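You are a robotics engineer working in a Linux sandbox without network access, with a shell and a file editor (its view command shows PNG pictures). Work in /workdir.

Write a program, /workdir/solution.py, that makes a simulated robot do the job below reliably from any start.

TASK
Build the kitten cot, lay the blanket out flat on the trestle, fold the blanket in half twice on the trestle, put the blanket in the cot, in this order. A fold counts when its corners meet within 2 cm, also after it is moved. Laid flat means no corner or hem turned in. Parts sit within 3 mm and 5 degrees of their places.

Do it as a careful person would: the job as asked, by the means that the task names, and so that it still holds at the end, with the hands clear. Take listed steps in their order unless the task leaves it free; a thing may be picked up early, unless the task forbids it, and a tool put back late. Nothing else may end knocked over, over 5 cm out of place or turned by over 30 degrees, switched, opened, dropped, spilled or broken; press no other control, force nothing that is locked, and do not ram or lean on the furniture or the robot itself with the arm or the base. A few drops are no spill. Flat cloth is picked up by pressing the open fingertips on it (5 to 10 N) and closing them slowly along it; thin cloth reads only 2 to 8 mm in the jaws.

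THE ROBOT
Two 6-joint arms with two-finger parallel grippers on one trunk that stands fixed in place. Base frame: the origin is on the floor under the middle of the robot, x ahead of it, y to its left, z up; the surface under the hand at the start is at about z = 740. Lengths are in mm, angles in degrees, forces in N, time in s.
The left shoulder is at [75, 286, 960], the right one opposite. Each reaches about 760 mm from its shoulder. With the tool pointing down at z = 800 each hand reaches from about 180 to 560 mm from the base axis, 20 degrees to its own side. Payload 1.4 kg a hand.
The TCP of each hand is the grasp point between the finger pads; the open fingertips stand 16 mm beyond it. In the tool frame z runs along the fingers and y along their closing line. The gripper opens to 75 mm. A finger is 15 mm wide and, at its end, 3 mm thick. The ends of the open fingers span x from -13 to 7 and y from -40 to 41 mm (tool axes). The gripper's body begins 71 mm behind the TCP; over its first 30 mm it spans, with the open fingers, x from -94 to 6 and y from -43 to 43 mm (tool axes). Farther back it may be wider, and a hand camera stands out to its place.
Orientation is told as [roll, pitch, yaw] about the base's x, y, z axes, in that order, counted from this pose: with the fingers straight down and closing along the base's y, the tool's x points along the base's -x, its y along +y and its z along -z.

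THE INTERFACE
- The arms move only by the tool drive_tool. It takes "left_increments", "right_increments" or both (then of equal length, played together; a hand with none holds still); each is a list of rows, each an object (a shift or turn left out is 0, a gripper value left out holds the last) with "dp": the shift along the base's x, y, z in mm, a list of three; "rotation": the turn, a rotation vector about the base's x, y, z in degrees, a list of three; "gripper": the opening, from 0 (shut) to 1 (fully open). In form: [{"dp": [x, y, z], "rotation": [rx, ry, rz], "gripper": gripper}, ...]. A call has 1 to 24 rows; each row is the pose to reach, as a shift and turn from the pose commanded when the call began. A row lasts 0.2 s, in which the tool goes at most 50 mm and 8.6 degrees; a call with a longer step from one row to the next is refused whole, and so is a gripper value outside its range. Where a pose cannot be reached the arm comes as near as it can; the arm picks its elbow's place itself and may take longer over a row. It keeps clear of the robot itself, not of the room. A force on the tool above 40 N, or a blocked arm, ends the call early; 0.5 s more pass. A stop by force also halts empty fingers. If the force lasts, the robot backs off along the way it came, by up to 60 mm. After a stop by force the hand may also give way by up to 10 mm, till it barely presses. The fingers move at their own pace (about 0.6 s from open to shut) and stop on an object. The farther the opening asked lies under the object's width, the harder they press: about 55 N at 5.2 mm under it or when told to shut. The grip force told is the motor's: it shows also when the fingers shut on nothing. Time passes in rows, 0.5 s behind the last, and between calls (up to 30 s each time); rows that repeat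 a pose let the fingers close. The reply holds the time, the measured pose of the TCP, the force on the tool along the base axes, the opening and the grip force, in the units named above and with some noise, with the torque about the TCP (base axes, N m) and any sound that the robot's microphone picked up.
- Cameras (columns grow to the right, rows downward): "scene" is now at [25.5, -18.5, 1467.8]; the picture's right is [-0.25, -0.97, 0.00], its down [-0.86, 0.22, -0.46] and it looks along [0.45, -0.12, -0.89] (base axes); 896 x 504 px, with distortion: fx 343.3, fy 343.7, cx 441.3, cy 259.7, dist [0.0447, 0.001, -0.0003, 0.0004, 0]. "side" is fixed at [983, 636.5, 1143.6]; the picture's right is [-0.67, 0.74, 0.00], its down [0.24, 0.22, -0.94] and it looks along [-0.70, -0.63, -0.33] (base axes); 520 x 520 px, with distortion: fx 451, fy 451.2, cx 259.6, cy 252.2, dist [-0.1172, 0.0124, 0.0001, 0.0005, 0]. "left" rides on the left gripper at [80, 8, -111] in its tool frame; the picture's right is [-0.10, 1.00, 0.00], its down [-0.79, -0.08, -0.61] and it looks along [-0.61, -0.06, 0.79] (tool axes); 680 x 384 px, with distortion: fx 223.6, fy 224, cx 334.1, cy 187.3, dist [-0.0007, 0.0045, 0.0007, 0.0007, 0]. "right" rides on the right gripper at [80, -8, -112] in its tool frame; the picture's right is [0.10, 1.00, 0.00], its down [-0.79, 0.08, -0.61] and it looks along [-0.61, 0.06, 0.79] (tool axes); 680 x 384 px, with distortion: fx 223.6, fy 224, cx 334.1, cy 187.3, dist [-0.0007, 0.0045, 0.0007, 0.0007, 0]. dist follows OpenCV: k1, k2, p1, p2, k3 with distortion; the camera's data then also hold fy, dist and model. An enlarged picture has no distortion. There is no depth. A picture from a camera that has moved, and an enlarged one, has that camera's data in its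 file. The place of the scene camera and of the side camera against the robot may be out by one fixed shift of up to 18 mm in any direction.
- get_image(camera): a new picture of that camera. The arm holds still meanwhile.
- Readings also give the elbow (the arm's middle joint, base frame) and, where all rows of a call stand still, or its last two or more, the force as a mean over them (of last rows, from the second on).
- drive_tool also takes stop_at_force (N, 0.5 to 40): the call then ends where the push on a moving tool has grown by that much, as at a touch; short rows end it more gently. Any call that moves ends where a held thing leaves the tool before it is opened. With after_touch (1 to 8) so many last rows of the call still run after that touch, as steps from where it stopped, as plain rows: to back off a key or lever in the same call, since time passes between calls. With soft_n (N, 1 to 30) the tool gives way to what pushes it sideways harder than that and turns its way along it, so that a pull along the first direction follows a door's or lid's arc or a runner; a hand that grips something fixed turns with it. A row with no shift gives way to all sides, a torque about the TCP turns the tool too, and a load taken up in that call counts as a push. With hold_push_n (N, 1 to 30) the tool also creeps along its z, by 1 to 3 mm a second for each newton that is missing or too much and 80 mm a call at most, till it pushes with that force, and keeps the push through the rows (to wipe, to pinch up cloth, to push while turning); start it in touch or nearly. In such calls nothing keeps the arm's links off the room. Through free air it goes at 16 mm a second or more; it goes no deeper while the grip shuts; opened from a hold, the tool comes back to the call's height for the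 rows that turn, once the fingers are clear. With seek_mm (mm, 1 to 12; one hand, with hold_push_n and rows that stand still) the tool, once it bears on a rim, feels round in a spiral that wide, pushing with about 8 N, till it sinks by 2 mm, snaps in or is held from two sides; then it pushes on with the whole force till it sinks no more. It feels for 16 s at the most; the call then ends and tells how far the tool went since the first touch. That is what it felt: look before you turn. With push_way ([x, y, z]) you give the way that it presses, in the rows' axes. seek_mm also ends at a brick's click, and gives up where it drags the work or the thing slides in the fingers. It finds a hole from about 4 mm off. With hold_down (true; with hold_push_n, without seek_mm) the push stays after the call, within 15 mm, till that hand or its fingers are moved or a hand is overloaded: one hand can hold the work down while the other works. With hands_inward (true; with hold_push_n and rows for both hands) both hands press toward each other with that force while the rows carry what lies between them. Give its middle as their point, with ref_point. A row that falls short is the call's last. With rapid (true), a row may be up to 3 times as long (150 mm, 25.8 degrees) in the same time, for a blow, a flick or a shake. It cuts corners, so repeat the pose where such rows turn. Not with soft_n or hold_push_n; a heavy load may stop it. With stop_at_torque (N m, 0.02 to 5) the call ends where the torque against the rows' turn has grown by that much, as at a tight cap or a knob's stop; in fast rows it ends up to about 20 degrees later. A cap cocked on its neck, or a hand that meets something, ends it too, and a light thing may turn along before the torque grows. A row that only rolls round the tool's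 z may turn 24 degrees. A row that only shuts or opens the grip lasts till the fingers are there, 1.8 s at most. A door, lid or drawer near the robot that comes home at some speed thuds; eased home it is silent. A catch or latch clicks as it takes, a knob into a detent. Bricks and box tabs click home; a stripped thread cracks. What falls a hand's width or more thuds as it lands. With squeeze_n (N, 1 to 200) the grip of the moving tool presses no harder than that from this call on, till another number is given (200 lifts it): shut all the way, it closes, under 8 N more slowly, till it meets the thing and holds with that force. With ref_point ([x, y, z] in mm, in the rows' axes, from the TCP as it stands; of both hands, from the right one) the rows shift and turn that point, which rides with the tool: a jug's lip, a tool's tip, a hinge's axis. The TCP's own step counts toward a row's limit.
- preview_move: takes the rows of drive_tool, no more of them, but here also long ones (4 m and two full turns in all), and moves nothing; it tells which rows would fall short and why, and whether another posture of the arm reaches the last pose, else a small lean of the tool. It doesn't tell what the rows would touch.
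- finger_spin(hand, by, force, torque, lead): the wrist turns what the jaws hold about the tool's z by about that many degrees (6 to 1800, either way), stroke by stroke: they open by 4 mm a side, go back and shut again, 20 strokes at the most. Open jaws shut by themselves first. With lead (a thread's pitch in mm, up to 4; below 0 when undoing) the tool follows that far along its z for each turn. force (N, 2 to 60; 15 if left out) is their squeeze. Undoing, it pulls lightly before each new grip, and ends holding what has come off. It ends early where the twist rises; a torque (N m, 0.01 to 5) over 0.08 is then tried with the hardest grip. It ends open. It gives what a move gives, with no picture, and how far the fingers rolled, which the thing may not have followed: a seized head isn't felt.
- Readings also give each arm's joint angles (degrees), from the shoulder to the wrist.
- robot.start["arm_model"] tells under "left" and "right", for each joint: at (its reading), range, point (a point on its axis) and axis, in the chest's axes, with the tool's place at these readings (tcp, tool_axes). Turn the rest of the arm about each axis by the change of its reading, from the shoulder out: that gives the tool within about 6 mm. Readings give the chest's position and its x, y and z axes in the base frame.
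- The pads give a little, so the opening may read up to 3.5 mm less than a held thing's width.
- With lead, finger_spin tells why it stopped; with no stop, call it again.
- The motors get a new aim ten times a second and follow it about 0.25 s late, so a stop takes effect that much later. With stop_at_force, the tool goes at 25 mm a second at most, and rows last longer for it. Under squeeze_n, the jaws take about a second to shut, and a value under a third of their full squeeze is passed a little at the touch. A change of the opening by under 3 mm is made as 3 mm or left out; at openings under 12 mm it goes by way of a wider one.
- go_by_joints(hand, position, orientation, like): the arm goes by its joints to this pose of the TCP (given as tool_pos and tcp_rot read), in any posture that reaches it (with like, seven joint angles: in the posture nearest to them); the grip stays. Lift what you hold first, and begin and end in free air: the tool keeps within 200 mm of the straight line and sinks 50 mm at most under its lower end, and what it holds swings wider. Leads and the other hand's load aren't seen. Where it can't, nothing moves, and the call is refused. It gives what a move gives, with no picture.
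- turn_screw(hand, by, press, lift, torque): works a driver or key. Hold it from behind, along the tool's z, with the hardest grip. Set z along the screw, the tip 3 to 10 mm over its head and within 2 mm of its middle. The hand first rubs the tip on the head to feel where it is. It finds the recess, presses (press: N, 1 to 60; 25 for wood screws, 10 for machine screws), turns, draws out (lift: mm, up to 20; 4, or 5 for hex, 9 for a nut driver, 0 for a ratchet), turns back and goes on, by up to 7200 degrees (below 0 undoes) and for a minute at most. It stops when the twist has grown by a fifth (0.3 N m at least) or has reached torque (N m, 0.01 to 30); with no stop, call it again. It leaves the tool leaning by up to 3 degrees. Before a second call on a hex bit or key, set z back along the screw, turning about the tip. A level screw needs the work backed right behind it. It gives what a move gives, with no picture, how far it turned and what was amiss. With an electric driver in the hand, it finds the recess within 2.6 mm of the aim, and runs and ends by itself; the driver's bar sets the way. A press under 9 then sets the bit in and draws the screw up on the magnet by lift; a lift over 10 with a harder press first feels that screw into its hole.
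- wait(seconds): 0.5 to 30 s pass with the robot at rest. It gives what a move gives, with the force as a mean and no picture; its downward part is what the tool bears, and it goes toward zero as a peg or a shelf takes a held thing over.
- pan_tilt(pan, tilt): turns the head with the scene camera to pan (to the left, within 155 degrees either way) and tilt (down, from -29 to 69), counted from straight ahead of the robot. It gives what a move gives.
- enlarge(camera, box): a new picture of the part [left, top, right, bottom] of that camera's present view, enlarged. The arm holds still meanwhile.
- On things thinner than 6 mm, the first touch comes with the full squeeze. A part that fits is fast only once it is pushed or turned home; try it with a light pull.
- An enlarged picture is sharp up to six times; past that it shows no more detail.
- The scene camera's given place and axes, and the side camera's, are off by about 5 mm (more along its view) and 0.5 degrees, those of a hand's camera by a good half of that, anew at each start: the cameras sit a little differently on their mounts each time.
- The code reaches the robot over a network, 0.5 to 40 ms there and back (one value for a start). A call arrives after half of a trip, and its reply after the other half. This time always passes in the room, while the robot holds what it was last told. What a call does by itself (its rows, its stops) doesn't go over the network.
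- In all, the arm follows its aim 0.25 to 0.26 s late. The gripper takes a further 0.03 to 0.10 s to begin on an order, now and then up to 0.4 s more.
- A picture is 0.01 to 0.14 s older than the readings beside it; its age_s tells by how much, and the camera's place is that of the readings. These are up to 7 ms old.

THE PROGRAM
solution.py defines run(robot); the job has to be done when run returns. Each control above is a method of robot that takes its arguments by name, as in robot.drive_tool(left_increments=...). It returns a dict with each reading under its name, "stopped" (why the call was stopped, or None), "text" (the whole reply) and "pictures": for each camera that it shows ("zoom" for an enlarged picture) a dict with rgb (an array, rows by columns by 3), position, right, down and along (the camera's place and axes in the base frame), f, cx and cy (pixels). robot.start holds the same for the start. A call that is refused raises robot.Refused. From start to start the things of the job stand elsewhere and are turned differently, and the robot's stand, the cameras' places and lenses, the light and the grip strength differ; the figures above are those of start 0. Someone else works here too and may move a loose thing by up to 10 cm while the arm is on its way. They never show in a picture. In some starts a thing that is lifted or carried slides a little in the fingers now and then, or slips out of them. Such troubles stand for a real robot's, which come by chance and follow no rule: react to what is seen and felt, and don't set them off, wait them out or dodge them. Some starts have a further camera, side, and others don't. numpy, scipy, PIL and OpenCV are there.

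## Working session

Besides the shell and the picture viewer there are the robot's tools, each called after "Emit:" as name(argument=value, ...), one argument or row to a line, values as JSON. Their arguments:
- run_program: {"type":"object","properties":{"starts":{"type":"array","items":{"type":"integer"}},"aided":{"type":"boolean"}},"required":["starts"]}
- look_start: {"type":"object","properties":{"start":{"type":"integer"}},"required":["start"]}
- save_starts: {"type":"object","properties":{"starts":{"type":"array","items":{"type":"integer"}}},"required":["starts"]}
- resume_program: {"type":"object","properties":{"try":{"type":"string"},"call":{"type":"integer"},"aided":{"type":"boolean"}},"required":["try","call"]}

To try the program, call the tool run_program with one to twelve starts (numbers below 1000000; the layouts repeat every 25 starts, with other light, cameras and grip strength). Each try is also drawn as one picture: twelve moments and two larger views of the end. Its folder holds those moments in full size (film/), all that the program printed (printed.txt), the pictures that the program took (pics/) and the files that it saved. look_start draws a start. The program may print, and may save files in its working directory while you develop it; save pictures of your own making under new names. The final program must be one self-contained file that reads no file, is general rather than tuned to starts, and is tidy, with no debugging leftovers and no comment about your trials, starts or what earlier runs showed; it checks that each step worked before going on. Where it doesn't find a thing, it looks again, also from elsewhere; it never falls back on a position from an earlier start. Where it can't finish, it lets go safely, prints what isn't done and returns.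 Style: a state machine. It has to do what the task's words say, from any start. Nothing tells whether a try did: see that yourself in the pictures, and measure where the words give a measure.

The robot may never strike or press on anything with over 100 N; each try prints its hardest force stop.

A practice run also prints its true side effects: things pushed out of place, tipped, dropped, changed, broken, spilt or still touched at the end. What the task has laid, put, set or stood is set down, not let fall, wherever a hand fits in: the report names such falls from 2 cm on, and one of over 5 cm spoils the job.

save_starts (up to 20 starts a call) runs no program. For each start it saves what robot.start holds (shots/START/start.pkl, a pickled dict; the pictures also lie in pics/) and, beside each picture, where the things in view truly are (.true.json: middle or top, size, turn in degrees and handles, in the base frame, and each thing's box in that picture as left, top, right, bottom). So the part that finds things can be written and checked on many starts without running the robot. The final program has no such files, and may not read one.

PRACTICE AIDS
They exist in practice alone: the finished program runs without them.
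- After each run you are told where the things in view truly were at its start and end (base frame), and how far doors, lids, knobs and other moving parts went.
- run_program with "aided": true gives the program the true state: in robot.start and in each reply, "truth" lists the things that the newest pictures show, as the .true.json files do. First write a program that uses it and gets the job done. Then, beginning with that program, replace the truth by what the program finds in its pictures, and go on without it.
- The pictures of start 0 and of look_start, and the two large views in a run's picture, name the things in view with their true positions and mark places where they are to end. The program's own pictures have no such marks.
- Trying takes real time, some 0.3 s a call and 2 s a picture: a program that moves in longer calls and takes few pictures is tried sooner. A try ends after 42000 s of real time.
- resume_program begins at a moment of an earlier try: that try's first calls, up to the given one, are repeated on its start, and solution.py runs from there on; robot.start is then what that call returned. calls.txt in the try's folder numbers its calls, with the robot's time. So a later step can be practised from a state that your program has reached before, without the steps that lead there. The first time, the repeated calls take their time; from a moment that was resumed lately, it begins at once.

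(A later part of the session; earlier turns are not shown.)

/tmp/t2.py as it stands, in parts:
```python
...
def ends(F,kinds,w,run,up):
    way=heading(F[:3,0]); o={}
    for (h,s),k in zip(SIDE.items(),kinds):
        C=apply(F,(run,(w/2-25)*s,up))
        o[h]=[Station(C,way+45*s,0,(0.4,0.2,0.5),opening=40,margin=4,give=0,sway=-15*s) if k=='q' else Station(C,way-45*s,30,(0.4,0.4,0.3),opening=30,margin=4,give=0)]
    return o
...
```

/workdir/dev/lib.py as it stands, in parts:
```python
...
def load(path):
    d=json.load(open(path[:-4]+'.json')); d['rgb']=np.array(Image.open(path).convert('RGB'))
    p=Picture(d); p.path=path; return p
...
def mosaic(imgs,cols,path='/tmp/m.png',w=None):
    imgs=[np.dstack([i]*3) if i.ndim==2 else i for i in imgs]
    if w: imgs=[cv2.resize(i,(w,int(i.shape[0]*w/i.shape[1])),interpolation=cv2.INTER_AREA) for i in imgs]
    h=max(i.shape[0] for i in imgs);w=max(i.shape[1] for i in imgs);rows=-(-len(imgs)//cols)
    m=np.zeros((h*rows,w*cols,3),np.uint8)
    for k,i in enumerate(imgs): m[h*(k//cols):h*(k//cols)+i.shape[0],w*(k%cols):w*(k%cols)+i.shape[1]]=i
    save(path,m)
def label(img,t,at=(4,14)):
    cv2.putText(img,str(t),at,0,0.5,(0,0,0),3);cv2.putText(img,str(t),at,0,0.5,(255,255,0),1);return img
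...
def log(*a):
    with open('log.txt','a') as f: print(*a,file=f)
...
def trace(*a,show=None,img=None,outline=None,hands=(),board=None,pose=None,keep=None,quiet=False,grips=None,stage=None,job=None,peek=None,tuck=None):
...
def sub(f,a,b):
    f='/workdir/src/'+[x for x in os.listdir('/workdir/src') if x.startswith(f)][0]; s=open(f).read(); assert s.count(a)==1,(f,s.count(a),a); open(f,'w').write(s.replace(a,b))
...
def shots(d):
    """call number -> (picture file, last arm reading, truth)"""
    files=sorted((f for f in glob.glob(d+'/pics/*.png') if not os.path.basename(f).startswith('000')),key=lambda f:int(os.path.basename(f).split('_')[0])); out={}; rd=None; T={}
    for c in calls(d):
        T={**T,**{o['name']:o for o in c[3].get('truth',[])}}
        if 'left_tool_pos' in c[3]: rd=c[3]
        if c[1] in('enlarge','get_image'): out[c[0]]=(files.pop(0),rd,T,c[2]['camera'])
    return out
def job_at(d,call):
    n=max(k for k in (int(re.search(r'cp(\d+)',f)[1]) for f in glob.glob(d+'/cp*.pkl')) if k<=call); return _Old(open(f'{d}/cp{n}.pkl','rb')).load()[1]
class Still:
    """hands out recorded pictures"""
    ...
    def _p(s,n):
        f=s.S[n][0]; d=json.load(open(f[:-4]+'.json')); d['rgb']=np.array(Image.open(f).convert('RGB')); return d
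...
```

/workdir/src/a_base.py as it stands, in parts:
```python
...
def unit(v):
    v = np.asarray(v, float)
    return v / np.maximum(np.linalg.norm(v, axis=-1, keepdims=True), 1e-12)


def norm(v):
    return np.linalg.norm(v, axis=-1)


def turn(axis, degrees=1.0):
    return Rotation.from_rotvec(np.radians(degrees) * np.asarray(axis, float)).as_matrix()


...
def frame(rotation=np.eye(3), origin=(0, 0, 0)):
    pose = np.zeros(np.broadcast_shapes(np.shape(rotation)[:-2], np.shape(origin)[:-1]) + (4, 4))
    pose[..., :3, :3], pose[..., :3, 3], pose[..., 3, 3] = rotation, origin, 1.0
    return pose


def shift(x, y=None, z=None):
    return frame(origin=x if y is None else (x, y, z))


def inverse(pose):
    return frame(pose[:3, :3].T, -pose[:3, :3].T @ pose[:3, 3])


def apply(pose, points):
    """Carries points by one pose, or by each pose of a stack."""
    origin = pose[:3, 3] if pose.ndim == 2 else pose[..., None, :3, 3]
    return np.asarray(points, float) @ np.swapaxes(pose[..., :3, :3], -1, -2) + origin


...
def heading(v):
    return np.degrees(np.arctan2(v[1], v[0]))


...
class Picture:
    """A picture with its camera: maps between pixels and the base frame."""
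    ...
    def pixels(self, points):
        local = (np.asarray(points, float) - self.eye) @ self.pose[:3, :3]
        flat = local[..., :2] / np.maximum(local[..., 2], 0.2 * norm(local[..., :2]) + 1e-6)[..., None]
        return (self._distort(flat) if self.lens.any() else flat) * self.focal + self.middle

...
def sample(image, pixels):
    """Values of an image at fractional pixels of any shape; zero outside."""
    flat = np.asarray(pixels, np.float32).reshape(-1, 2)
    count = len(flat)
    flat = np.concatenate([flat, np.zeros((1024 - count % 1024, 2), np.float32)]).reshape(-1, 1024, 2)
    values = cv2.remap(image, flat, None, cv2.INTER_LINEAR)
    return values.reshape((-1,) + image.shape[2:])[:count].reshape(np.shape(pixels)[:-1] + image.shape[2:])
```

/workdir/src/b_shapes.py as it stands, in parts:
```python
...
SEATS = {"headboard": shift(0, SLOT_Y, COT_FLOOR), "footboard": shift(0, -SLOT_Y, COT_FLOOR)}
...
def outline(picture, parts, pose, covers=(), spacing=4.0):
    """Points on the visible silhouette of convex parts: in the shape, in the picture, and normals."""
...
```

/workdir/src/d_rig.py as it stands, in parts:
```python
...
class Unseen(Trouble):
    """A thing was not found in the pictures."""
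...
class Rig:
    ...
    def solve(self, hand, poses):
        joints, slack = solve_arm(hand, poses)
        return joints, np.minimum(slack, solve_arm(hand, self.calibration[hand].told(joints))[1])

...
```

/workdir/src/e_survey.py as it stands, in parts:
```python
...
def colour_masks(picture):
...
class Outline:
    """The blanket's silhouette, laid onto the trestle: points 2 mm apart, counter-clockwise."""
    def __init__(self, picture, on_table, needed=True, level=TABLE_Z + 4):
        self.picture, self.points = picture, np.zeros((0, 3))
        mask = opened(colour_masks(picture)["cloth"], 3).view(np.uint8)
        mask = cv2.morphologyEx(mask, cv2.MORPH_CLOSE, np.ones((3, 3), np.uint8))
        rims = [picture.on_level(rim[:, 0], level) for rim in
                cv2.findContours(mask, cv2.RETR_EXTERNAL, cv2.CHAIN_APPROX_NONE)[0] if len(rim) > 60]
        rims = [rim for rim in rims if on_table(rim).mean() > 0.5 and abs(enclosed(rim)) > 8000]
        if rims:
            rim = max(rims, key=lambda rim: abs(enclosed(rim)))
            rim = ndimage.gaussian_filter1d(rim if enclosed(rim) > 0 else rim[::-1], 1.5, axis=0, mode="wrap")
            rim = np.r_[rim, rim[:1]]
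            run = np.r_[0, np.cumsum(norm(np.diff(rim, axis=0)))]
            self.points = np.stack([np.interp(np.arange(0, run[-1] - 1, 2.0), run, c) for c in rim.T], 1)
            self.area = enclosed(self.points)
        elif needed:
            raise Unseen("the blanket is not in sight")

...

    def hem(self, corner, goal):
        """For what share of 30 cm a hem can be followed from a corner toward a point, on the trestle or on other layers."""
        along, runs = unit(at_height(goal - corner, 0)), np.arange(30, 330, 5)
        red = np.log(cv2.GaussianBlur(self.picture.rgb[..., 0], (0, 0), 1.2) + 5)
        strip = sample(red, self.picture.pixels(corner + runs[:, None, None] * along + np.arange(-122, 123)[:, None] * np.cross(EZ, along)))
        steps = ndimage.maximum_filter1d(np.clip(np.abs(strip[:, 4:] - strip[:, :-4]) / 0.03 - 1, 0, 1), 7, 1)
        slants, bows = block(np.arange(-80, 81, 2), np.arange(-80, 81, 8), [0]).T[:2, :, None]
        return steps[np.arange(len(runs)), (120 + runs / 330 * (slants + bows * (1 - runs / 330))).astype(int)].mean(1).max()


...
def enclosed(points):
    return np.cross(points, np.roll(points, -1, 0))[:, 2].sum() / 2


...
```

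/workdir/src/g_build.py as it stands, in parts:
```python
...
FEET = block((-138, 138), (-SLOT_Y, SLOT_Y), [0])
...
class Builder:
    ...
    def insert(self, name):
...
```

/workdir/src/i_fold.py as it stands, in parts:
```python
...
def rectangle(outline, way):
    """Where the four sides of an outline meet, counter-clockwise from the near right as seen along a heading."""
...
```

View /tmp/m.png

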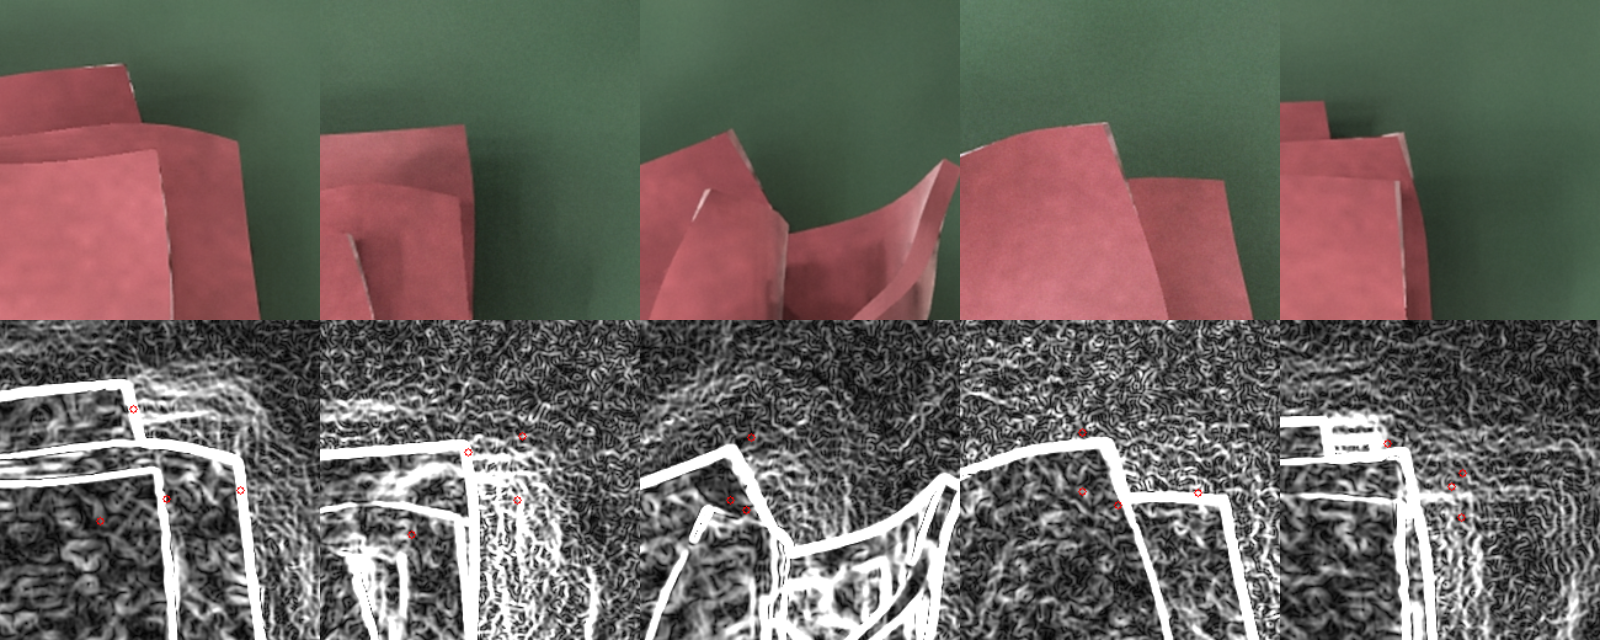

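```bash
cd /workdir && cat > /tmp/z.py <<'E'
import sys; sys.path.insert(0,'/workdir/dev')
from lib import *
ims=[]
for d in sorted(glob.glob('runs/074_*')):
    L=open(d+'/log.txt').read().split('\n'); st=None
    for l in L:
        m=re.search(r'STATE (\w+)',l)
        if m: st=m[1]
        if st in('FOLD_ONCE','FOLD_TWICE') and '_blanket.jpg' in l:
            f=d+'/'+l.split()[-1]; ims.append(label(np.array(Image.open(f)),d[-7:]+st+l[:6],(4,20)))
        if st in('FOLD_TWICE',) and re.search('pinched|moves|] fold|stage',l): print(d[-7:],l[:420])
mosaic(ims[1::2]+ims[:1],3,w=560)
E
python3 /tmp/z.py
```

```text
_start0 [271 t=485.1 r=1465] fold {'left': 1, 'right': -1} {'left': array([472.7, -51. , 740. ]), 'right': array([272.6, -46.7, 740. ])} 
_start0 [278 t=504.9 r=1516] pinched [('l', 3.4, array([-4,  0, 42])), ('r', 4.0, array([-1, -1, 37]))] CORNER [[2, -8, 6], [-4, 11, 13]] CORNER [[77, 87, 11]] d048_pinched.jpg
_start0 [280 t=510.6 r=1550] moves {'right': array([-11.4,  11.5,   0. ])} 
_start0 [282 t=513.1 r=1565] stage l tip [-265, -27, 243] off [-2, -11, -2] z [ 0.3  0.1 -1. ] C [[-19, -28, 3], [-13, -12, 15], [-267, -42, 253], [-262, -19, 259]] r tip [-264, 27, 244] off [-1, 11, -1] z [-0.7  0.4 -0.6] C [] d050_stage.jpg
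_start0 [284 t=516.7 r=1583] stage l tip [-114, -22, 129] off [-2, -6, -1] z [ 0.6 -0.2 -0.7] C [[-19, -28, 3], [-13, -11, 15], [-119, -13, 133], [-116, -37, 138]] r tip [-121, 29, 140] off [-9, 13, 10] z [-0.4  0.1 -0.9] C [] d051_stage.jpg
_start0 [286 t=520.1 r=1607] stage l tip [-30, -26, 24] off [0, -10, 1] z [ 0.5 -0.3 -0.8] C [[-12, -35, 2], [-8, -17, 13], [-47, -25, 22], [-28, -38, 35]] r tip [-41, 33, 33] off [-11, 17, 10] z [-0.4 -0.2 -0.9] C [] d052_stage.jpg
_start0 [288 t=521.0 r=1615] stage l tip [-30, -24, 23] off [0, -8, 0] z [ 0.5 -0.3 -0.8] C [[-12, -34, 2], [-8, -16, 12], [-47, -24, 22], [-26, -37, 34]] r tip [-38, 32, 30] off [-8, 16, 7] z [-0.4 -0.2 -0.9] C [] d053_stage.jpg
start13 [303 t=457.9 r=1281] fold {'left': 1, 'right': -1} {'left': array([470.3, -51.6, 740. ]), 'right': array([278.2, -40.4, 740. ])} 
start13 [310 t=477.4 r=1334] pinched [('l', 4.3, array([-5, -1, 41])), ('r', 2.2, array([-1, -3, 38]))] CORNER [[0, 10, 0], [-6, 24, 12]] CORNER [[97, 90, 3]] d056_pinched.jpg
start13 [312 t=483.4 r=1374] moves {'left': array([-32.4, -11.1,   0. ]), 'right': array([  2.2, -17.3,   0. ])} 
start13 [314 t=486.4 r=1399] stage l tip [-259, -13, 243] off [3, 3, -1] z [ 0.4  0.2 -0.9] C [[0, 34, 4], [9, 34, 10], [-251, -9, 244], [-255, 8, 255]] r tip [-262, 12, 235] off [0, -4, -9] z [-0.7  0.4 -0.6] C [] d058_stage.jpg
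start13 [316 t=489.8 r=1426] stage l tip [-113, -14, 132] off [-1, 2, 2] z [ 0.4 -0.1 -0.9] C [[0, 34, 4], [9, 34, 10], [-106, -10, 131], [-112, 10, 136]] r tip [-117, 15, 133] off [-6, -1, 3] z [-0.5  0.3 -0.8] C [] d059_stage.jpg
start13 [318 t=492.7 r=1447] stage l tip [-31, -15, 26] off [-1, 1, 3] z [ 0.2 -0.1 -1. ] C [[7, 34, 3], [16, 34, 8], [-24, -10, 25], [-44, 2, 29]] r tip [-36, 20, 30] off [-6, 4, 7] z [-0.4  0.2 -0.9] C [] d060_stage.jpg
start13 [320 t=493.5 r=1453] stage l tip [-31, -15, 26] off [-1, 1, 3] z [ 0.2 -0.1 -1. ] C [[7, 34, 3], [16, 34, 8], [-24, -10, 25], [-44, 2, 28]] r tip [-34, 18, 26] off [-4, 2, 3] z [-0.4  0.2 -0.9] C [] d061_stage.jpg
start19 [220 t=348.9 r=854] fold {'left': 1, 'right': -1} {'left': array([467.1, -59.9, 740. ]), 'right': array([269.8, -55.5, 740. ])} 
start19 [227 t=368.0 r=911] pinched [('l', 3.2, array([ 0,  0, 42])), ('r', 5.5, array([-1, -1, 37]))] CORNER [[2, -7, 5], [-3, 10, 14]] CORNER [[79, 92, 10]] d040_pinched.jpg
start19 [229 t=373.7 r=949] moves {'left': array([-30.6,  18.5,   0. ]), 'right': array([-17.1,  -5.9,   0. ])} 
start19 [231 t=376.4 r=969] stage l tip [-261, -18, 241] off [2, -2, -4] z [ 0.4  0.1 -0.9] C [[-1, -3, 3], [1, 3, 22], [-260, -32, 246], [-258, -12, 256]] r tip [-267, 16, 242] off [-4, 0, -3] z [-0.6  0.2 -0.8] C [] d042_stage.jpg
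start19 [233 t=379.8 r=991] stage l tip [-112, -17, 132] off [0, -1, 2] z [ 0.5 -0.3 -0.8] C [[-1, -3, 3], [1, 3, 22], [-115, -2, 142], [-111, -25, 144]] r tip [-119, 20, 137] off [-7, 4, 7] z [-0.2  0.1 -1. ] C [] d043_stage.jpg
start19 [235 t=383.2 r=1022] stage l tip [-28, -20, 26] off [2, -4, 3] z [ 0.4 -0.4 -0.8] C [[1, -4, 3], [3, 1, 23], [-37, -8, 32], [-17, -19, 42]] r tip [-40, 25, 33] off [-10, 9, 10] z [-0.4 -0.2 -0.9] C [] d044_stage.jpg
start19 [237 t=384.2 r=1032] stage l tip [-28, -19, 23] off [2, -3, 0] z [ 0.4 -0.4 -0.8] C [[1, -4, 4], [4, 1, 21], [-38, -7, 28], [-16, -18, 39]] r tip [-39, 24, 30] off [-9, 8, 7] z [-0.4 -0.2 -0.9] C [] d045_stage.jpg
_start2 [307 t=443.0 r=1225] fold {'left': 1, 'right': -1} {'left': array([498.9, -50.1, 740. ]), 'right': array([301.2, -52. , 740. ])} 
_start2 [313 t=458.8 r=1276] pinched [('l', 7.0, array([-2, -1, 42])), ('r', 3.0, array([-2, -1, 38]))] CORNER [[-5, 0, -2], [-15, 10, 18]] CORNER [[93, 94, 1]] d057_pinched.jpg
_start2 [316 t=466.3 r=1322] moves {'right': array([ -3.6, -12.7,   0. ])} 
_start2 [318 t=469.1 r=1339] stage l tip [-262, -19, 237] off [-1, -3, -5] z [ 0.4  0.2 -0.9] C [[-10, 0, 3], [-4, -6, 8], [-267, -18, 236], [-273, -4, 254]] r tip [-259, 20, 239] off [1, 4, -4] z [-0.6  0.6 -0.5] C [] d059_stage.jpg
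_start2 [320 t=472.5 r=1361] stage l tip [-111, -21, 128] off [-1, -5, -1] z [ 0.6 -0.  -0.8] C [[-10, 0, 3], [-4, -6, 8], [-116, -19, 126], [-129, 0, 137]] r tip [-117, 20, 137] off [-6, 4, 8] z [-0.3  0.3 -0.9] C [] d060_stage.jpg
_start2 [322 t=475.5 r=1387] stage l tip [-30, -20, 27] off [0, -4, 4] z [ 0.4 -0.  -0.9] C [[0, -3, 3], [7, -10, 8], [-37, -18, 24], [-59, -4, 29]] r tip [-36, 29, 31] off [-6, 13, 8] z [-0.4  0.1 -0.9] C [] d061_stage.jpg
_start2 [324 t=476.5 r=1398] stage l tip [-29, -19, 25] off [1, -3, 2] z [ 0.4 -0.  -0.9] C [[2, -4, 3], [9, -11, 9], [-34, -18, 23], [-57, -5, 27]] r tip [-34, 27, 28] off [-4, 11, 5] z [-0.4  0.1 -0.9] C [] d062_stage.jpg
_start4 [252 t=392.4 r=919] fold {'left': 1, 'right': -1} {'left': array([472.5, -70.9, 740. ]), 'right': array([271.5, -58.6, 740. ])} 
_start4 [258 t=407.5 r=964] pinched [('l', 6.5, array([-1,  0, 40])), ('r', 3.0, array([ 0, -3, 39]))] CORNER [[10, 7, 0], [4, 17, 6]] CORNER [[92, 84, 0]] d043_pinched.jpg
_start4 [260 t=413.7 r=1001] moves {'left': array([-30.4,  -8.1,   0. ]), 'right': array([  5.9, -13.8,   0. ])} 
_start4 [262 t=416.5 r=1020] stage l tip [-266, -11, 243] off [-3, 5, -2] z [ 0.8 -0.  -0.6] C [[-2, 25, 6], [7, 13, 12], [-255, -16, 243], [-258, -4, 246]] r tip [-267, 13, 244] off [-4, -3, -1] z [-0.6  0.2 -0.8] C [] d045_stage.jpg
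_start4 [264 t=420.1 r=1042] stage l tip [-113, -16, 129] off [-1, 0, -2] z [ 0.6 -0.3 -0.7] C [[-2, 25, 6], [7, 13, 12], [-109, -7, 122], [-103, -20, 127]] r tip [-113, 14, 131] off [-1, -2, 0] z [-0.4  0.1 -0.9] C [] d046_stage.jpg
_start4 [266 t=422.8 r=1062] stage l tip [-30, -19, 27] off [0, -3, 4] z [ 0.4 -0.2 -0.9] C [[-1, 26, 7], [9, 13, 14], [-33, -13, 21], [-23, -24, 24]] r tip [-34, 16, 29] off [-4, 0, 6] z [-0.6 -0.  -0.8] C [] d047_stage.jpg
_start4 [268 t=423.5 r=1069] stage l tip [-29, -20, 24] off [1, -4, 1] z [ 0.4 -0.2 -0.9] C [[0, 26, 8], [9, 13, 15], [-32, -14, 19], [-22, -24, 21]] r tip [-33, 16, 26] off [-3, 0, 3] z [-0.6 -0.  -0.8] C [] d048_stage.jpg
```

View /tmp/m.png

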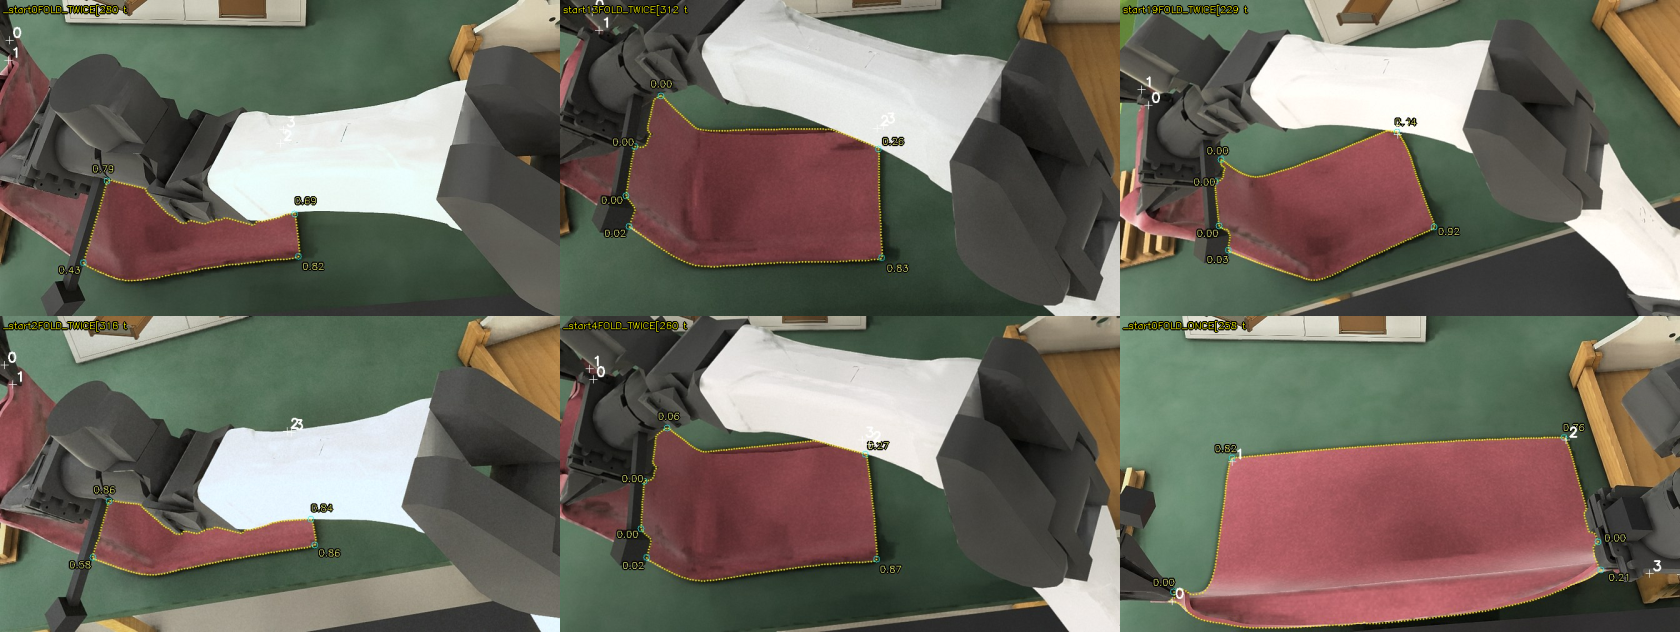

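```bash
cd /workdir && cat > /tmp/z.py <<'E'
import sys; sys.path.insert(0,'/workdir/dev')
from lib import *
from numpy import array
for d in sorted(glob.glob('runs/05[5-9]_*')+glob.glob('runs/074_*')):
    if not os.path.exists(d+'/log.txt'): continue
    L=open(d+'/log.txt').read().split('\n'); st=None; mv=None; S=[]
    for l in L:
        m=re.search(r'STATE (\w+)',l)
        if m: st=m[1]
        if st=='FOLD_ONCE' and '] moves' in l: mv=eval(l.split('moves')[1]); S=[]
        if st=='FOLD_ONCE' and 'pinched' in l: pn=re.findall(r"\('[lr]', ([\d.]+)",l),re.findall(r'CORNER (\[\[.*?\]\])',l)
        if st=='FOLD_ONCE' and '] stage' in l: S.append((re.findall(r'tip (\[.*?\])',l),re.findall(r'C (\[\[.*?\]\])',l)))
        if l.startswith('FOLD1') and mv:
            try: A,B=[eval(x) for x in re.findall(r'[AB] (\[.*?\])',l)]
            except Exception: continue
            for k,(h,o) in enumerate((('left',A),('right',B))):
                try: print(d[5:],h[0],'move',mv.get(h,np.zeros(3))[:2].astype(int),'out',o[:2],'gap',pn[0][k],pn[1][k],'tip',S[-1][0][k],'C0',eval(S[0][1][k])[0],'C3',S[-1][1][k])
                except Exception as e: pass
            mv=None
E
python3 /tmp/z.py | cut -c1-170; ls /tmp/t3.py /tmp/t4.py
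```

```text
055_start1 l move [29 10] out [16, 7] gap 3.5 [[5, -12, 1]] tip [-21, -18, 18] C0 [-1, 5, 3] C3 [[-1, 5, 3], [-20, -34, 21]]
055_start1 r move [38 21] out [8, 3] gap 2.6 [[-6, -16, 20]] tip [-20, 20, 17] C0 [1, 3, 3] C3 [[1, 3, 3], [-16, 4, 42]]
055_start10 l move [12 14] out [28, 11] gap 4.0 [[3, -3, 11]] tip [-20, -17, 18] C0 [3, 14, 4] C3 [[0, 13, 5], [-7, -26, 29]]
055_start10 r move [32 18] out [20, 25] gap 4.0 [[-2, -11, 30]] tip [-22, 19, 17] C0 [7, 11, 3] C3 [[8, 11, 3], [-24, 7, 49]]
055_start13 l move [39 -7] out [20, 13] gap 3.4 [[10, -6, 0]] tip [-20, -19, 18] C0 [0, 1, 9] C3 [[0, 1, 10], [-11, -35, 21]]
055_start13 r move [20  0] out [13, 6] gap 4.0 [[-4, -13, 20]] tip [-22, 19, 17] C0 [3, 1, 3] C3 [[7, 2, 3], [-16, 4, 42]]
055_start19 l move [31  0] out [20, 20] gap 3.0 [[6, -9, 4]] tip [-20, -20, 19] C0 [0, 9, 3] C3 [[0, 9, 3], [-16, -33, 25]]
055_start19 r move [28  6] out [5, 8] gap 3.6 [[0, -1, -1]] tip [-21, 19, 18] C0 [4, 6, 3] C3 [[4, 6, 3], [-14, 22, 17]]
055_start2 l move [26  8] out [19, 10] gap 3.6 [[-1, -3, 17]] tip [-21, -18, 19] C0 [2, 17, 3] C3 [[2, 17, 3], [-8, -10, 39]]
055_start2 r move [47 10] out [12, -4] gap 3.8 [[4, -3, 21]] tip [-23, 18, 18] C0 [6, 15, 3] C3 [[6, 15, 3], [-14, 17, 42]]
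055_start7 l move [16  3] out [27, 30] gap 5.7 [[-14, -12, -6]] tip [-19, -20, 20] C0 [1, 9, 3] C3 [[-2, 11, 3], [-15, -52, 14]]
055_start7 r move [24 11] out [20, 11] gap 3.8 [[-13, -19, -2]] tip [-22, 20, 16] C0 [3, 8, 3] C3 [[0, 7, 3], [-31, 4, 15]]
059_start11 l move [63 -5] out [20, -3] gap 2.6 [[5, -7, -6]] tip [-28, -15, 19] C0 [2, 6, 3] C3 [[3, 6, 3], [-17, -27, 16]]
059_start11 r move [37  2] out [9, -3] gap 4.0 [[-2, 0, 10]] tip [-25, 15, 18] C0 [0, 3, 3] C3 [[7, 1, 3], [-26, 13, 31]]
059_start13 l move [43 -4] out [28, -4] gap 2.5 [[6, -10, -2]] tip [-26, -18, 16] C0 [4, 0, 6] C3 [[4, 0, 6], [-18, -39, 17]]
059_start13 r move [30  1] out [13, -11] gap 2.8 [[-4, -15, 17]] tip [-28, 17, 17] C0 [3, -1, 3] C3 [[4, -1, 3], [-23, 8, 40]]
059_start2 l move [ 60 -21] out [24, 14] gap 4.6 [[-2, -3, -2]] tip [-28, -17, 19] C0 [-5, 15, 7] C3 [[-6, 15, 7], [-20, -20, 21]]
059_start2 r move [ 46 -11] out [14, -10] gap 5.4 [[-3, -12, -1]] tip [-26, 19, 18] C0 [7, 14, 3] C3 [[9, 14, 3], [-32, 15, 19]]
059_start7 l move [31  4] out [9, -8] gap 3.0 [[3, -4, -1]] tip [-28, -16, 18] C0 [1, 7, 6] C3 [[5, 5, 7], [-23, -25, 18]]
059_start7 r move [56 10] out [10, 1] gap 2.7 [[-3, -11, 19]] tip [-26, 18, 19] C0 [2, 5, 4] C3 [[3, 6, 5], [-25, 4, 40]]
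074_start0 l move [-4 -8] out [20, 8] gap 2.5 [[-3, -6, 2]] tip [-26, -17, 18] C0 [-8, 11, 3] C3 [[-8, 11, 3], [-27, -23, 24]]
074_start0 r move [0 5] out [9, 16] gap 3.9 [[-7, -6, -2]] tip [-27, 17, 18] C0 [-2, 7, 3] C3 [[3, 8, 3], [-38, 13, 21]]
074_start13 l move [-8  4] out [21, -1] gap 2.5 [[10, -1, 10]] tip [-24, -17, 18] C0 [7, 0, 3] C3 [[7, 0, 3], [-12, -24, 28]]
074_start13 r move [13 11] out [10, 0] gap 2.8 [[-6, -11, 19]] tip [-26, 17, 18] C0 [2, 0, 4] C3 [[3, -1, 4], [-22, 6, 41]]
074_start19 l move [-4 -7] out [20, 10] gap 3.2 [[6, -11, 4]] tip [-25, -16, 19] C0 [-5, 7, 3] C3 [[-5, 7, 3], [-20, -31, 26]]
074_start19 r move [-13   0] out [5, 6] gap 6.1 [[0, 0, 0]] tip [-26, 16, 18] C0 [2, 4, 3] C3 [[4, 5, 4], [-18, 20, 20]]
074_start2 l move [16  0] out [12, -1] gap 3.8 [[0, 1, 20]] tip [-27, -16, 18] C0 [2, 14, 3] C3 [[2, 14, 3], [-18, -7, 38]]
074_start2 r move [17 10] out [7, -7] gap 2.5 [[2, -10, 14]] tip [-27, 16, 17] C0 [6, 13, 3] C3 [[6, 13, 3], [-28, 9, 29]]
074_start4 l move [-2  5] out [18, 1] gap 2.4 [[2, -7, 13]] tip [-26, -15, 19] C0 [-5, 1, 3] C3 [[-5, 1, 3], [-25, -24, 34]]
074_start4 r move [20 11] out [12, -12] gap 2.4 [[-16, -12, 4]] tip [-29, 17, 19] C0 [-7, 0, 7] C3 [[-7, 0, 7], [-40, -1, 28]]
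/tmp/t3.py
/tmp/t4.py
```

```bash
cd /workdir && sed -n 64,80p src/g_build.py; sed -n 113,135p src/g_build.py; grep -n "COT_RIM\|COT_BOXES\|^COT\|SLOT_Y =\|SEATS" src/b_shapes.py src/c_room.py; grep -n "free_for_cot" src/*.py; python3 - <<'E'
import sys; sys.path.insert(0,'/workdir/dev')
from lib import *
for s in range(25):
    f=f'dev/cache/{s}.pkl'
    if os.path.exists(f):
        d=pickle.load(open(f,'rb'))['scene']; c=d['cot']; T=d['table']
        print(s,c[:2,3].astype(int),int(heading(c[:3,1])),'table',int(heading(T[:3,0])),'head at',apply(c@SEATS['headboard'],(0,0,0))[:2].astype(int),'inset',(d['table_size']/2-np.abs(apply(inverse(T)@c,FEET)[:,:2])).min(0).astype(int))
E
```

```text
def astray(poses, place, marks=FEET):
    """How far any of a thing's marks is from where it would be in a place."""
    return norm(apply(poses, marks) - apply(place, marks)).max(-1)


def drags(rng, count, longest):
    """Random pulls on the cot's rails: where each takes hold, and the cot's poses as it slides."""
    holds = np.c_[rng.choice([-141.5, 141.5], count), np.clip(rng.uniform(-200, 200, count), -130, 130), np.full(count, 50)]
    pulls = about(2, rng.uniform(0, 2 * np.pi, count))[..., 0] * longest / 4 * np.sqrt(rng.random((count, 1)))
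    angles = np.cross(holds, pulls)[:, 2] / 195 ** 2
    step = frame(about(2, angles / 2)) @ frame(about(2, angles / 2), pulls)
    return holds, np.stack([np.linalg.matrix_power(step, k) for k in range(5)], 1)


def nudge(leaflet, table):
    def approach(self, hand, pose, opening=JAWS):
        self.rig.travel({hand: pose @ STAND_OFF}, self.scene.boxes(), {hand: opening})

    def take(self, hand, pose, thickness=9.5):
        """Moves the open fingers over a board, a rail or ribs and closes them; tells whether they hold it."""
        rig = self.rig
        rig.move({hand: pose @ STAND_OFF}, bias=rig.sag([hand]), rows=2, more=True)
        rig.move({hand: pose}, pace=0.5)
        rig.settle([hand], 2.5, 2)
        rig.stay([hand], {hand: 0})
        trace("took", hand, rig.gap(hand), (inverse(pose) @ rig.pose(hand))[:3, 3])
        if abs(rig.gap(hand) - thickness) < 5.5:
            return True
        self.release(hand)
        return False

    def release(self, hand):
        rig = self.rig
        rig.move({hand: rig.pose(hand)}, bias=unbiased([hand]), more=True)
        rig.stay([hand], {hand: max(JAWS, rig.gap(hand) + 18)}, more=True)
        rig.load[hand] = ()
        rig.move({hand: rig.goal[hand] @ STAND_OFF})

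src/b_shapes.py:17:COT_FLOOR, POST_TOP, SLOT_Y, BOARD_HALF = 28.0, 85.0, 172.0, 134.0
src/b_shapes.py:18:COT = [block((-136, 136), (-188, 188), (20, COT_FLOOR))] + [
src/b_shapes.py:23:COT_BOXES = [block((-136, 136), (-188, 188), (0, COT_FLOOR))] + [
src/b_shapes.py:27:COT_RIM = np.r_[block((-149, 149), np.linspace(-188, 188, 9), [20]), block(np.linspace(-149, 149, 7), (-188, 188), [20])]
src/b_shapes.py:34:SEATS = {"headboard": shift(0, SLOT_Y, COT_FLOOR), "footboard": shift(0, -SLOT_Y, COT_FLOOR)}
src/g_build.py:136:    def free_for_cot(self, poses, margin):
src/g_build.py:161:        fits = self.free_for_cot(scene.cot @ slides[:, 1:], 8).all(1) & (BODY.distance(apply(scene.cot, holds)) > 75)
src/j_job.py:173:        places = places[self.builder.free_for_cot(places, 30)]
0 [ 389 -417] 0 table 0 head at [ 561 -417] inset [ 62 137]
1 [ 432 -460] 0 table 0 head at [ 604 -461] inset [ 68 137]
2 [ 477 -522] 0 table 0 head at [ 649 -522] inset [ 66 137]
3 [667   4] 44 table 44 head at [789 126] inset [ 67 138]
4 [ 439 -457] 0 table 0 head at [ 611 -457] inset [ 64 137]
5 [ 430 -370] 0 table 0 head at [ 602 -371] inset [ 65 138]
6 [700 -23] 44 table 44 head at [823  96] inset [ 67 138]
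7 [ 432 -564] 0 table 0 head at [ 604 -564] inset [ 64 135]
8 [709 -21] 45 table 44 head at [830 100] inset [ 68 136]
9 [ 427 -559] 0 table 0 head at [ 599 -559] inset [ 66 136]
10 [ 377 -418] 0 table 0 head at [ 549 -419] inset [ 62 137]
11 [ 487 -513] 0 table 0 head at [ 659 -511] inset [ 66 139]
12 [ 480 -513] 0 table 0 head at [ 652 -512] inset [ 66 138]
13 [ 433 -358] 0 table 0 head at [ 605 -356] inset [ 64 137]
14 [ 426 -470] 0 table 0 head at [ 598 -470] inset [ 67 138]
15 [ 481 -511] 0 table 0 head at [ 653 -510] inset [ 67 135]
16 [ 430 -366] 0 table 0 head at [ 602 -365] inset [ 64 138]
18 [ 429 -469] 0 table 0 head at [ 601 -469] inset [ 64 137]
19 [ 431 -663] 0 table 0 head at [ 603 -663] inset [ 64 136]
21 [ 427 -564] 0 table 0 head at [ 599 -565] inset [ 66 137]
24 [ 378 -509] 0 table 0 head at [ 550 -509] inset [ 62 138]
```

```bash
cd /workdir && cp -r src bak/src_l && cat > /tmp/p.py <<'E'
import sys; sys.path.insert(0,'/workdir/dev')
from lib import *
sub('e','''            self.area = enclosed(self.points)
''','''            self.area = enclosed(self.points)
            self.outward = np.cross(unit(np.roll(self.points, -3, 0) - np.roll(self.points, 3, 0)), EZ)
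''')
sub('e','''    def hem(self, corner, goal):''','''    def follow(self, old, part, guess):
        """The slide, near a guess, that lays a part of an older outline onto this one where it borders on the trestle."""
        bare = sample(colour_masks(self.picture)["green"].astype(np.float32), self.picture.pixels(self.points + 6 * self.outward)) > 0.5
        for reach in (60, 40, 25, 15, 8, 4, 3, 3):
            points, outward = apply(guess, old.points[part]), old.outward[part] @ guess[:3, :3].T
            offsets, middle = self.points - points[:, None], points.mean(0)
            faces = bare & (np.abs(np.cross(offsets, outward[:, None])[..., 2]) < 1.3) & (outward @ self.outward.T > 0.85)
            misses = np.where(faces, (offsets * outward[:, None]).sum(-1), 1e6)
            misses = misses[np.arange(len(points)), np.abs(misses).argmin(1)]
            slopes = np.c_[outward[:, :2], np.radians(np.cross(points - middle, outward)[:, 2])]
            weighted = slopes.T / (1 + (misses / reach) ** 2) ** 2
            x, y, angle = np.linalg.solve(weighted @ slopes + np.eye(3), weighted @ misses)
            guess = shift(middle + (x, y, 0)) @ frame(turn(EZ, angle)) @ shift(-middle) @ guess
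        trace("follow", apply(guess, old.points[part].mean(0)) - old.points[part].mean(0), heading(guess[:3, 0]), np.linalg.eigvalsh(weighted @ slopes))
        if np.linalg.eigvalsh(weighted @ slopes)[0] < 4:
            raise Unseen("too little of the blanket's hem is in sight")
        return guess

    def hem(self, corner, goal):''')
E
python3 /tmp/p.py; cat > /tmp/z.py <<'E'
import sys; sys.path.insert(0,'/workdir/dev')
from lib import *
for s in (0,2,4,13,19):
    d=f'runs/074_start{s}'; S=shots(d); L=open(d+'/log.txt').read().split('\n'); st=None
    for l in L:
        m=re.search(r'\[(\d+) .*STATE (\w+)',l)
        if m: st=m[2]; c0=int(m[1])
        if st in('FOLD_ONCE','FOLD_TWICE') and '] fold ' in l: from numpy import array; ends=eval('{'+l.split('} {')[1])
        if st in('FOLD_ONCE','FOLD_TWICE') and '_blanket.jpg' in l:
            n=int(l[1:].split()[0]); j=job_at(d,c0); old=Outline(j.outline.picture,j.scene.on_table); R=rectangle(old,j.cloth.way())
            new=Outline(Picture(Still(S)._p(n),j.rig.gains,j.rig.correction),j.scene.on_table)
            n0=max(k for k in S if k<=c0); C0=np.array(S[n0][2]['blanket']['own_corners']); C1=np.array(S[n][2]['blanket']['own_corners'])
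            for h,k in ((('left',2),('right',1)) if st=='FOLD_ONCE' else (('left',1),)):
                way=unit(R[k]-R[3-k]) if st=='FOLD_ONCE' else unit(R[1]-R[2])
                part=norm(old.points-R[k])<170 if st=='FOLD_ONCE' else (R[k]-old.points)@way<170
                T=new.follow(old,part,shift(ends[h]-R[k])); i=np.argmin(norm(C0-R[k])+3*C0[:,2])
                print(s,st,h,'ERR',(apply(T,R[k])-R[k])-(C1[i]-C0[i]))
E
python3 /tmp/z.py
```

```text
follow [-193.4   -1.4    0. ] -0.97 [ 30.9  84.3 244. ]
0 FOLD_ONCE left ERR [2.3 0.9 0. ]
follow [-190.     1.8    0. ] 1.01 [ 27.3  55.2 165.3]
0 FOLD_ONCE right ERR [ 0.7 -1.5  0. ]
follow [-22.2 259.6   0. ] 3.21 [ 11.9  47.7 141.7]
0 FOLD_TWICE left ERR [1.7 8.4 0. ]
follow [-183.4   -1.8    0. ] -1.01 [ 32.9  86.6 254.5]
2 FOLD_ONCE left ERR [-0.6  1.5  0. ]
follow [-181.6    1.1    0. ] 1.89 [ 26.8  73.3 184.8]
2 FOLD_ONCE right ERR [0.8 0.5 0. ]
follow [-13.6 214.9   0. ] 0.63 [  9.1  42.1 134.7]
2 FOLD_TWICE left ERR [2.9 4.  0. ]
follow [-189.2    6.8    0. ] 2.24 [ 27.3  33.9 159.7]
4 FOLD_ONCE left ERR [ 0.1 -0.6  0. ]
follow [-168.     7.6    0. ] 3.12 [ 35.1  86.4 255.5]
4 FOLD_ONCE right ERR [-0.6 -1.2  0. ]
follow [  1.9 231.2   0. ] 1.72 [ 42.2  68.  212. ]
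4 FOLD_TWICE left ERR [1.6 4.2 0. ]
follow [-185.6   13.9    0. ] 0.81 [ 34.   81.3 239.2]
13 FOLD_ONCE left ERR [ 0.8 -1.5  0. ]
follow [-167.3   15.4    0. ] 3.12 [ 29.5  69.3 183.9]
13 FOLD_ONCE right ERR [ 0.1 -1.4  0. ]
follow [  1.5 230.6   0. ] 0.88 [ 48.2  70.5 256.3]
13 FOLD_TWICE left ERR [-2.7  2.   0. ]
follow [-182.6  -10.6    0. ] -1.85 [ 31.8  87.2 255.3]
19 FOLD_ONCE left ERR [-0.2  1.1  0. ]
follow [-189.8   -9.4    0. ] 2.20 [ 25.9  77.1 212.2]
19 FOLD_ONCE right ERR [-0.1 -0.7  0. ]
follow [-25.4 246.2   0. ] 5.94 [ 63.3  71.6 152.6]
19 FOLD_TWICE left ERR [1.8 5.  0. ]
```

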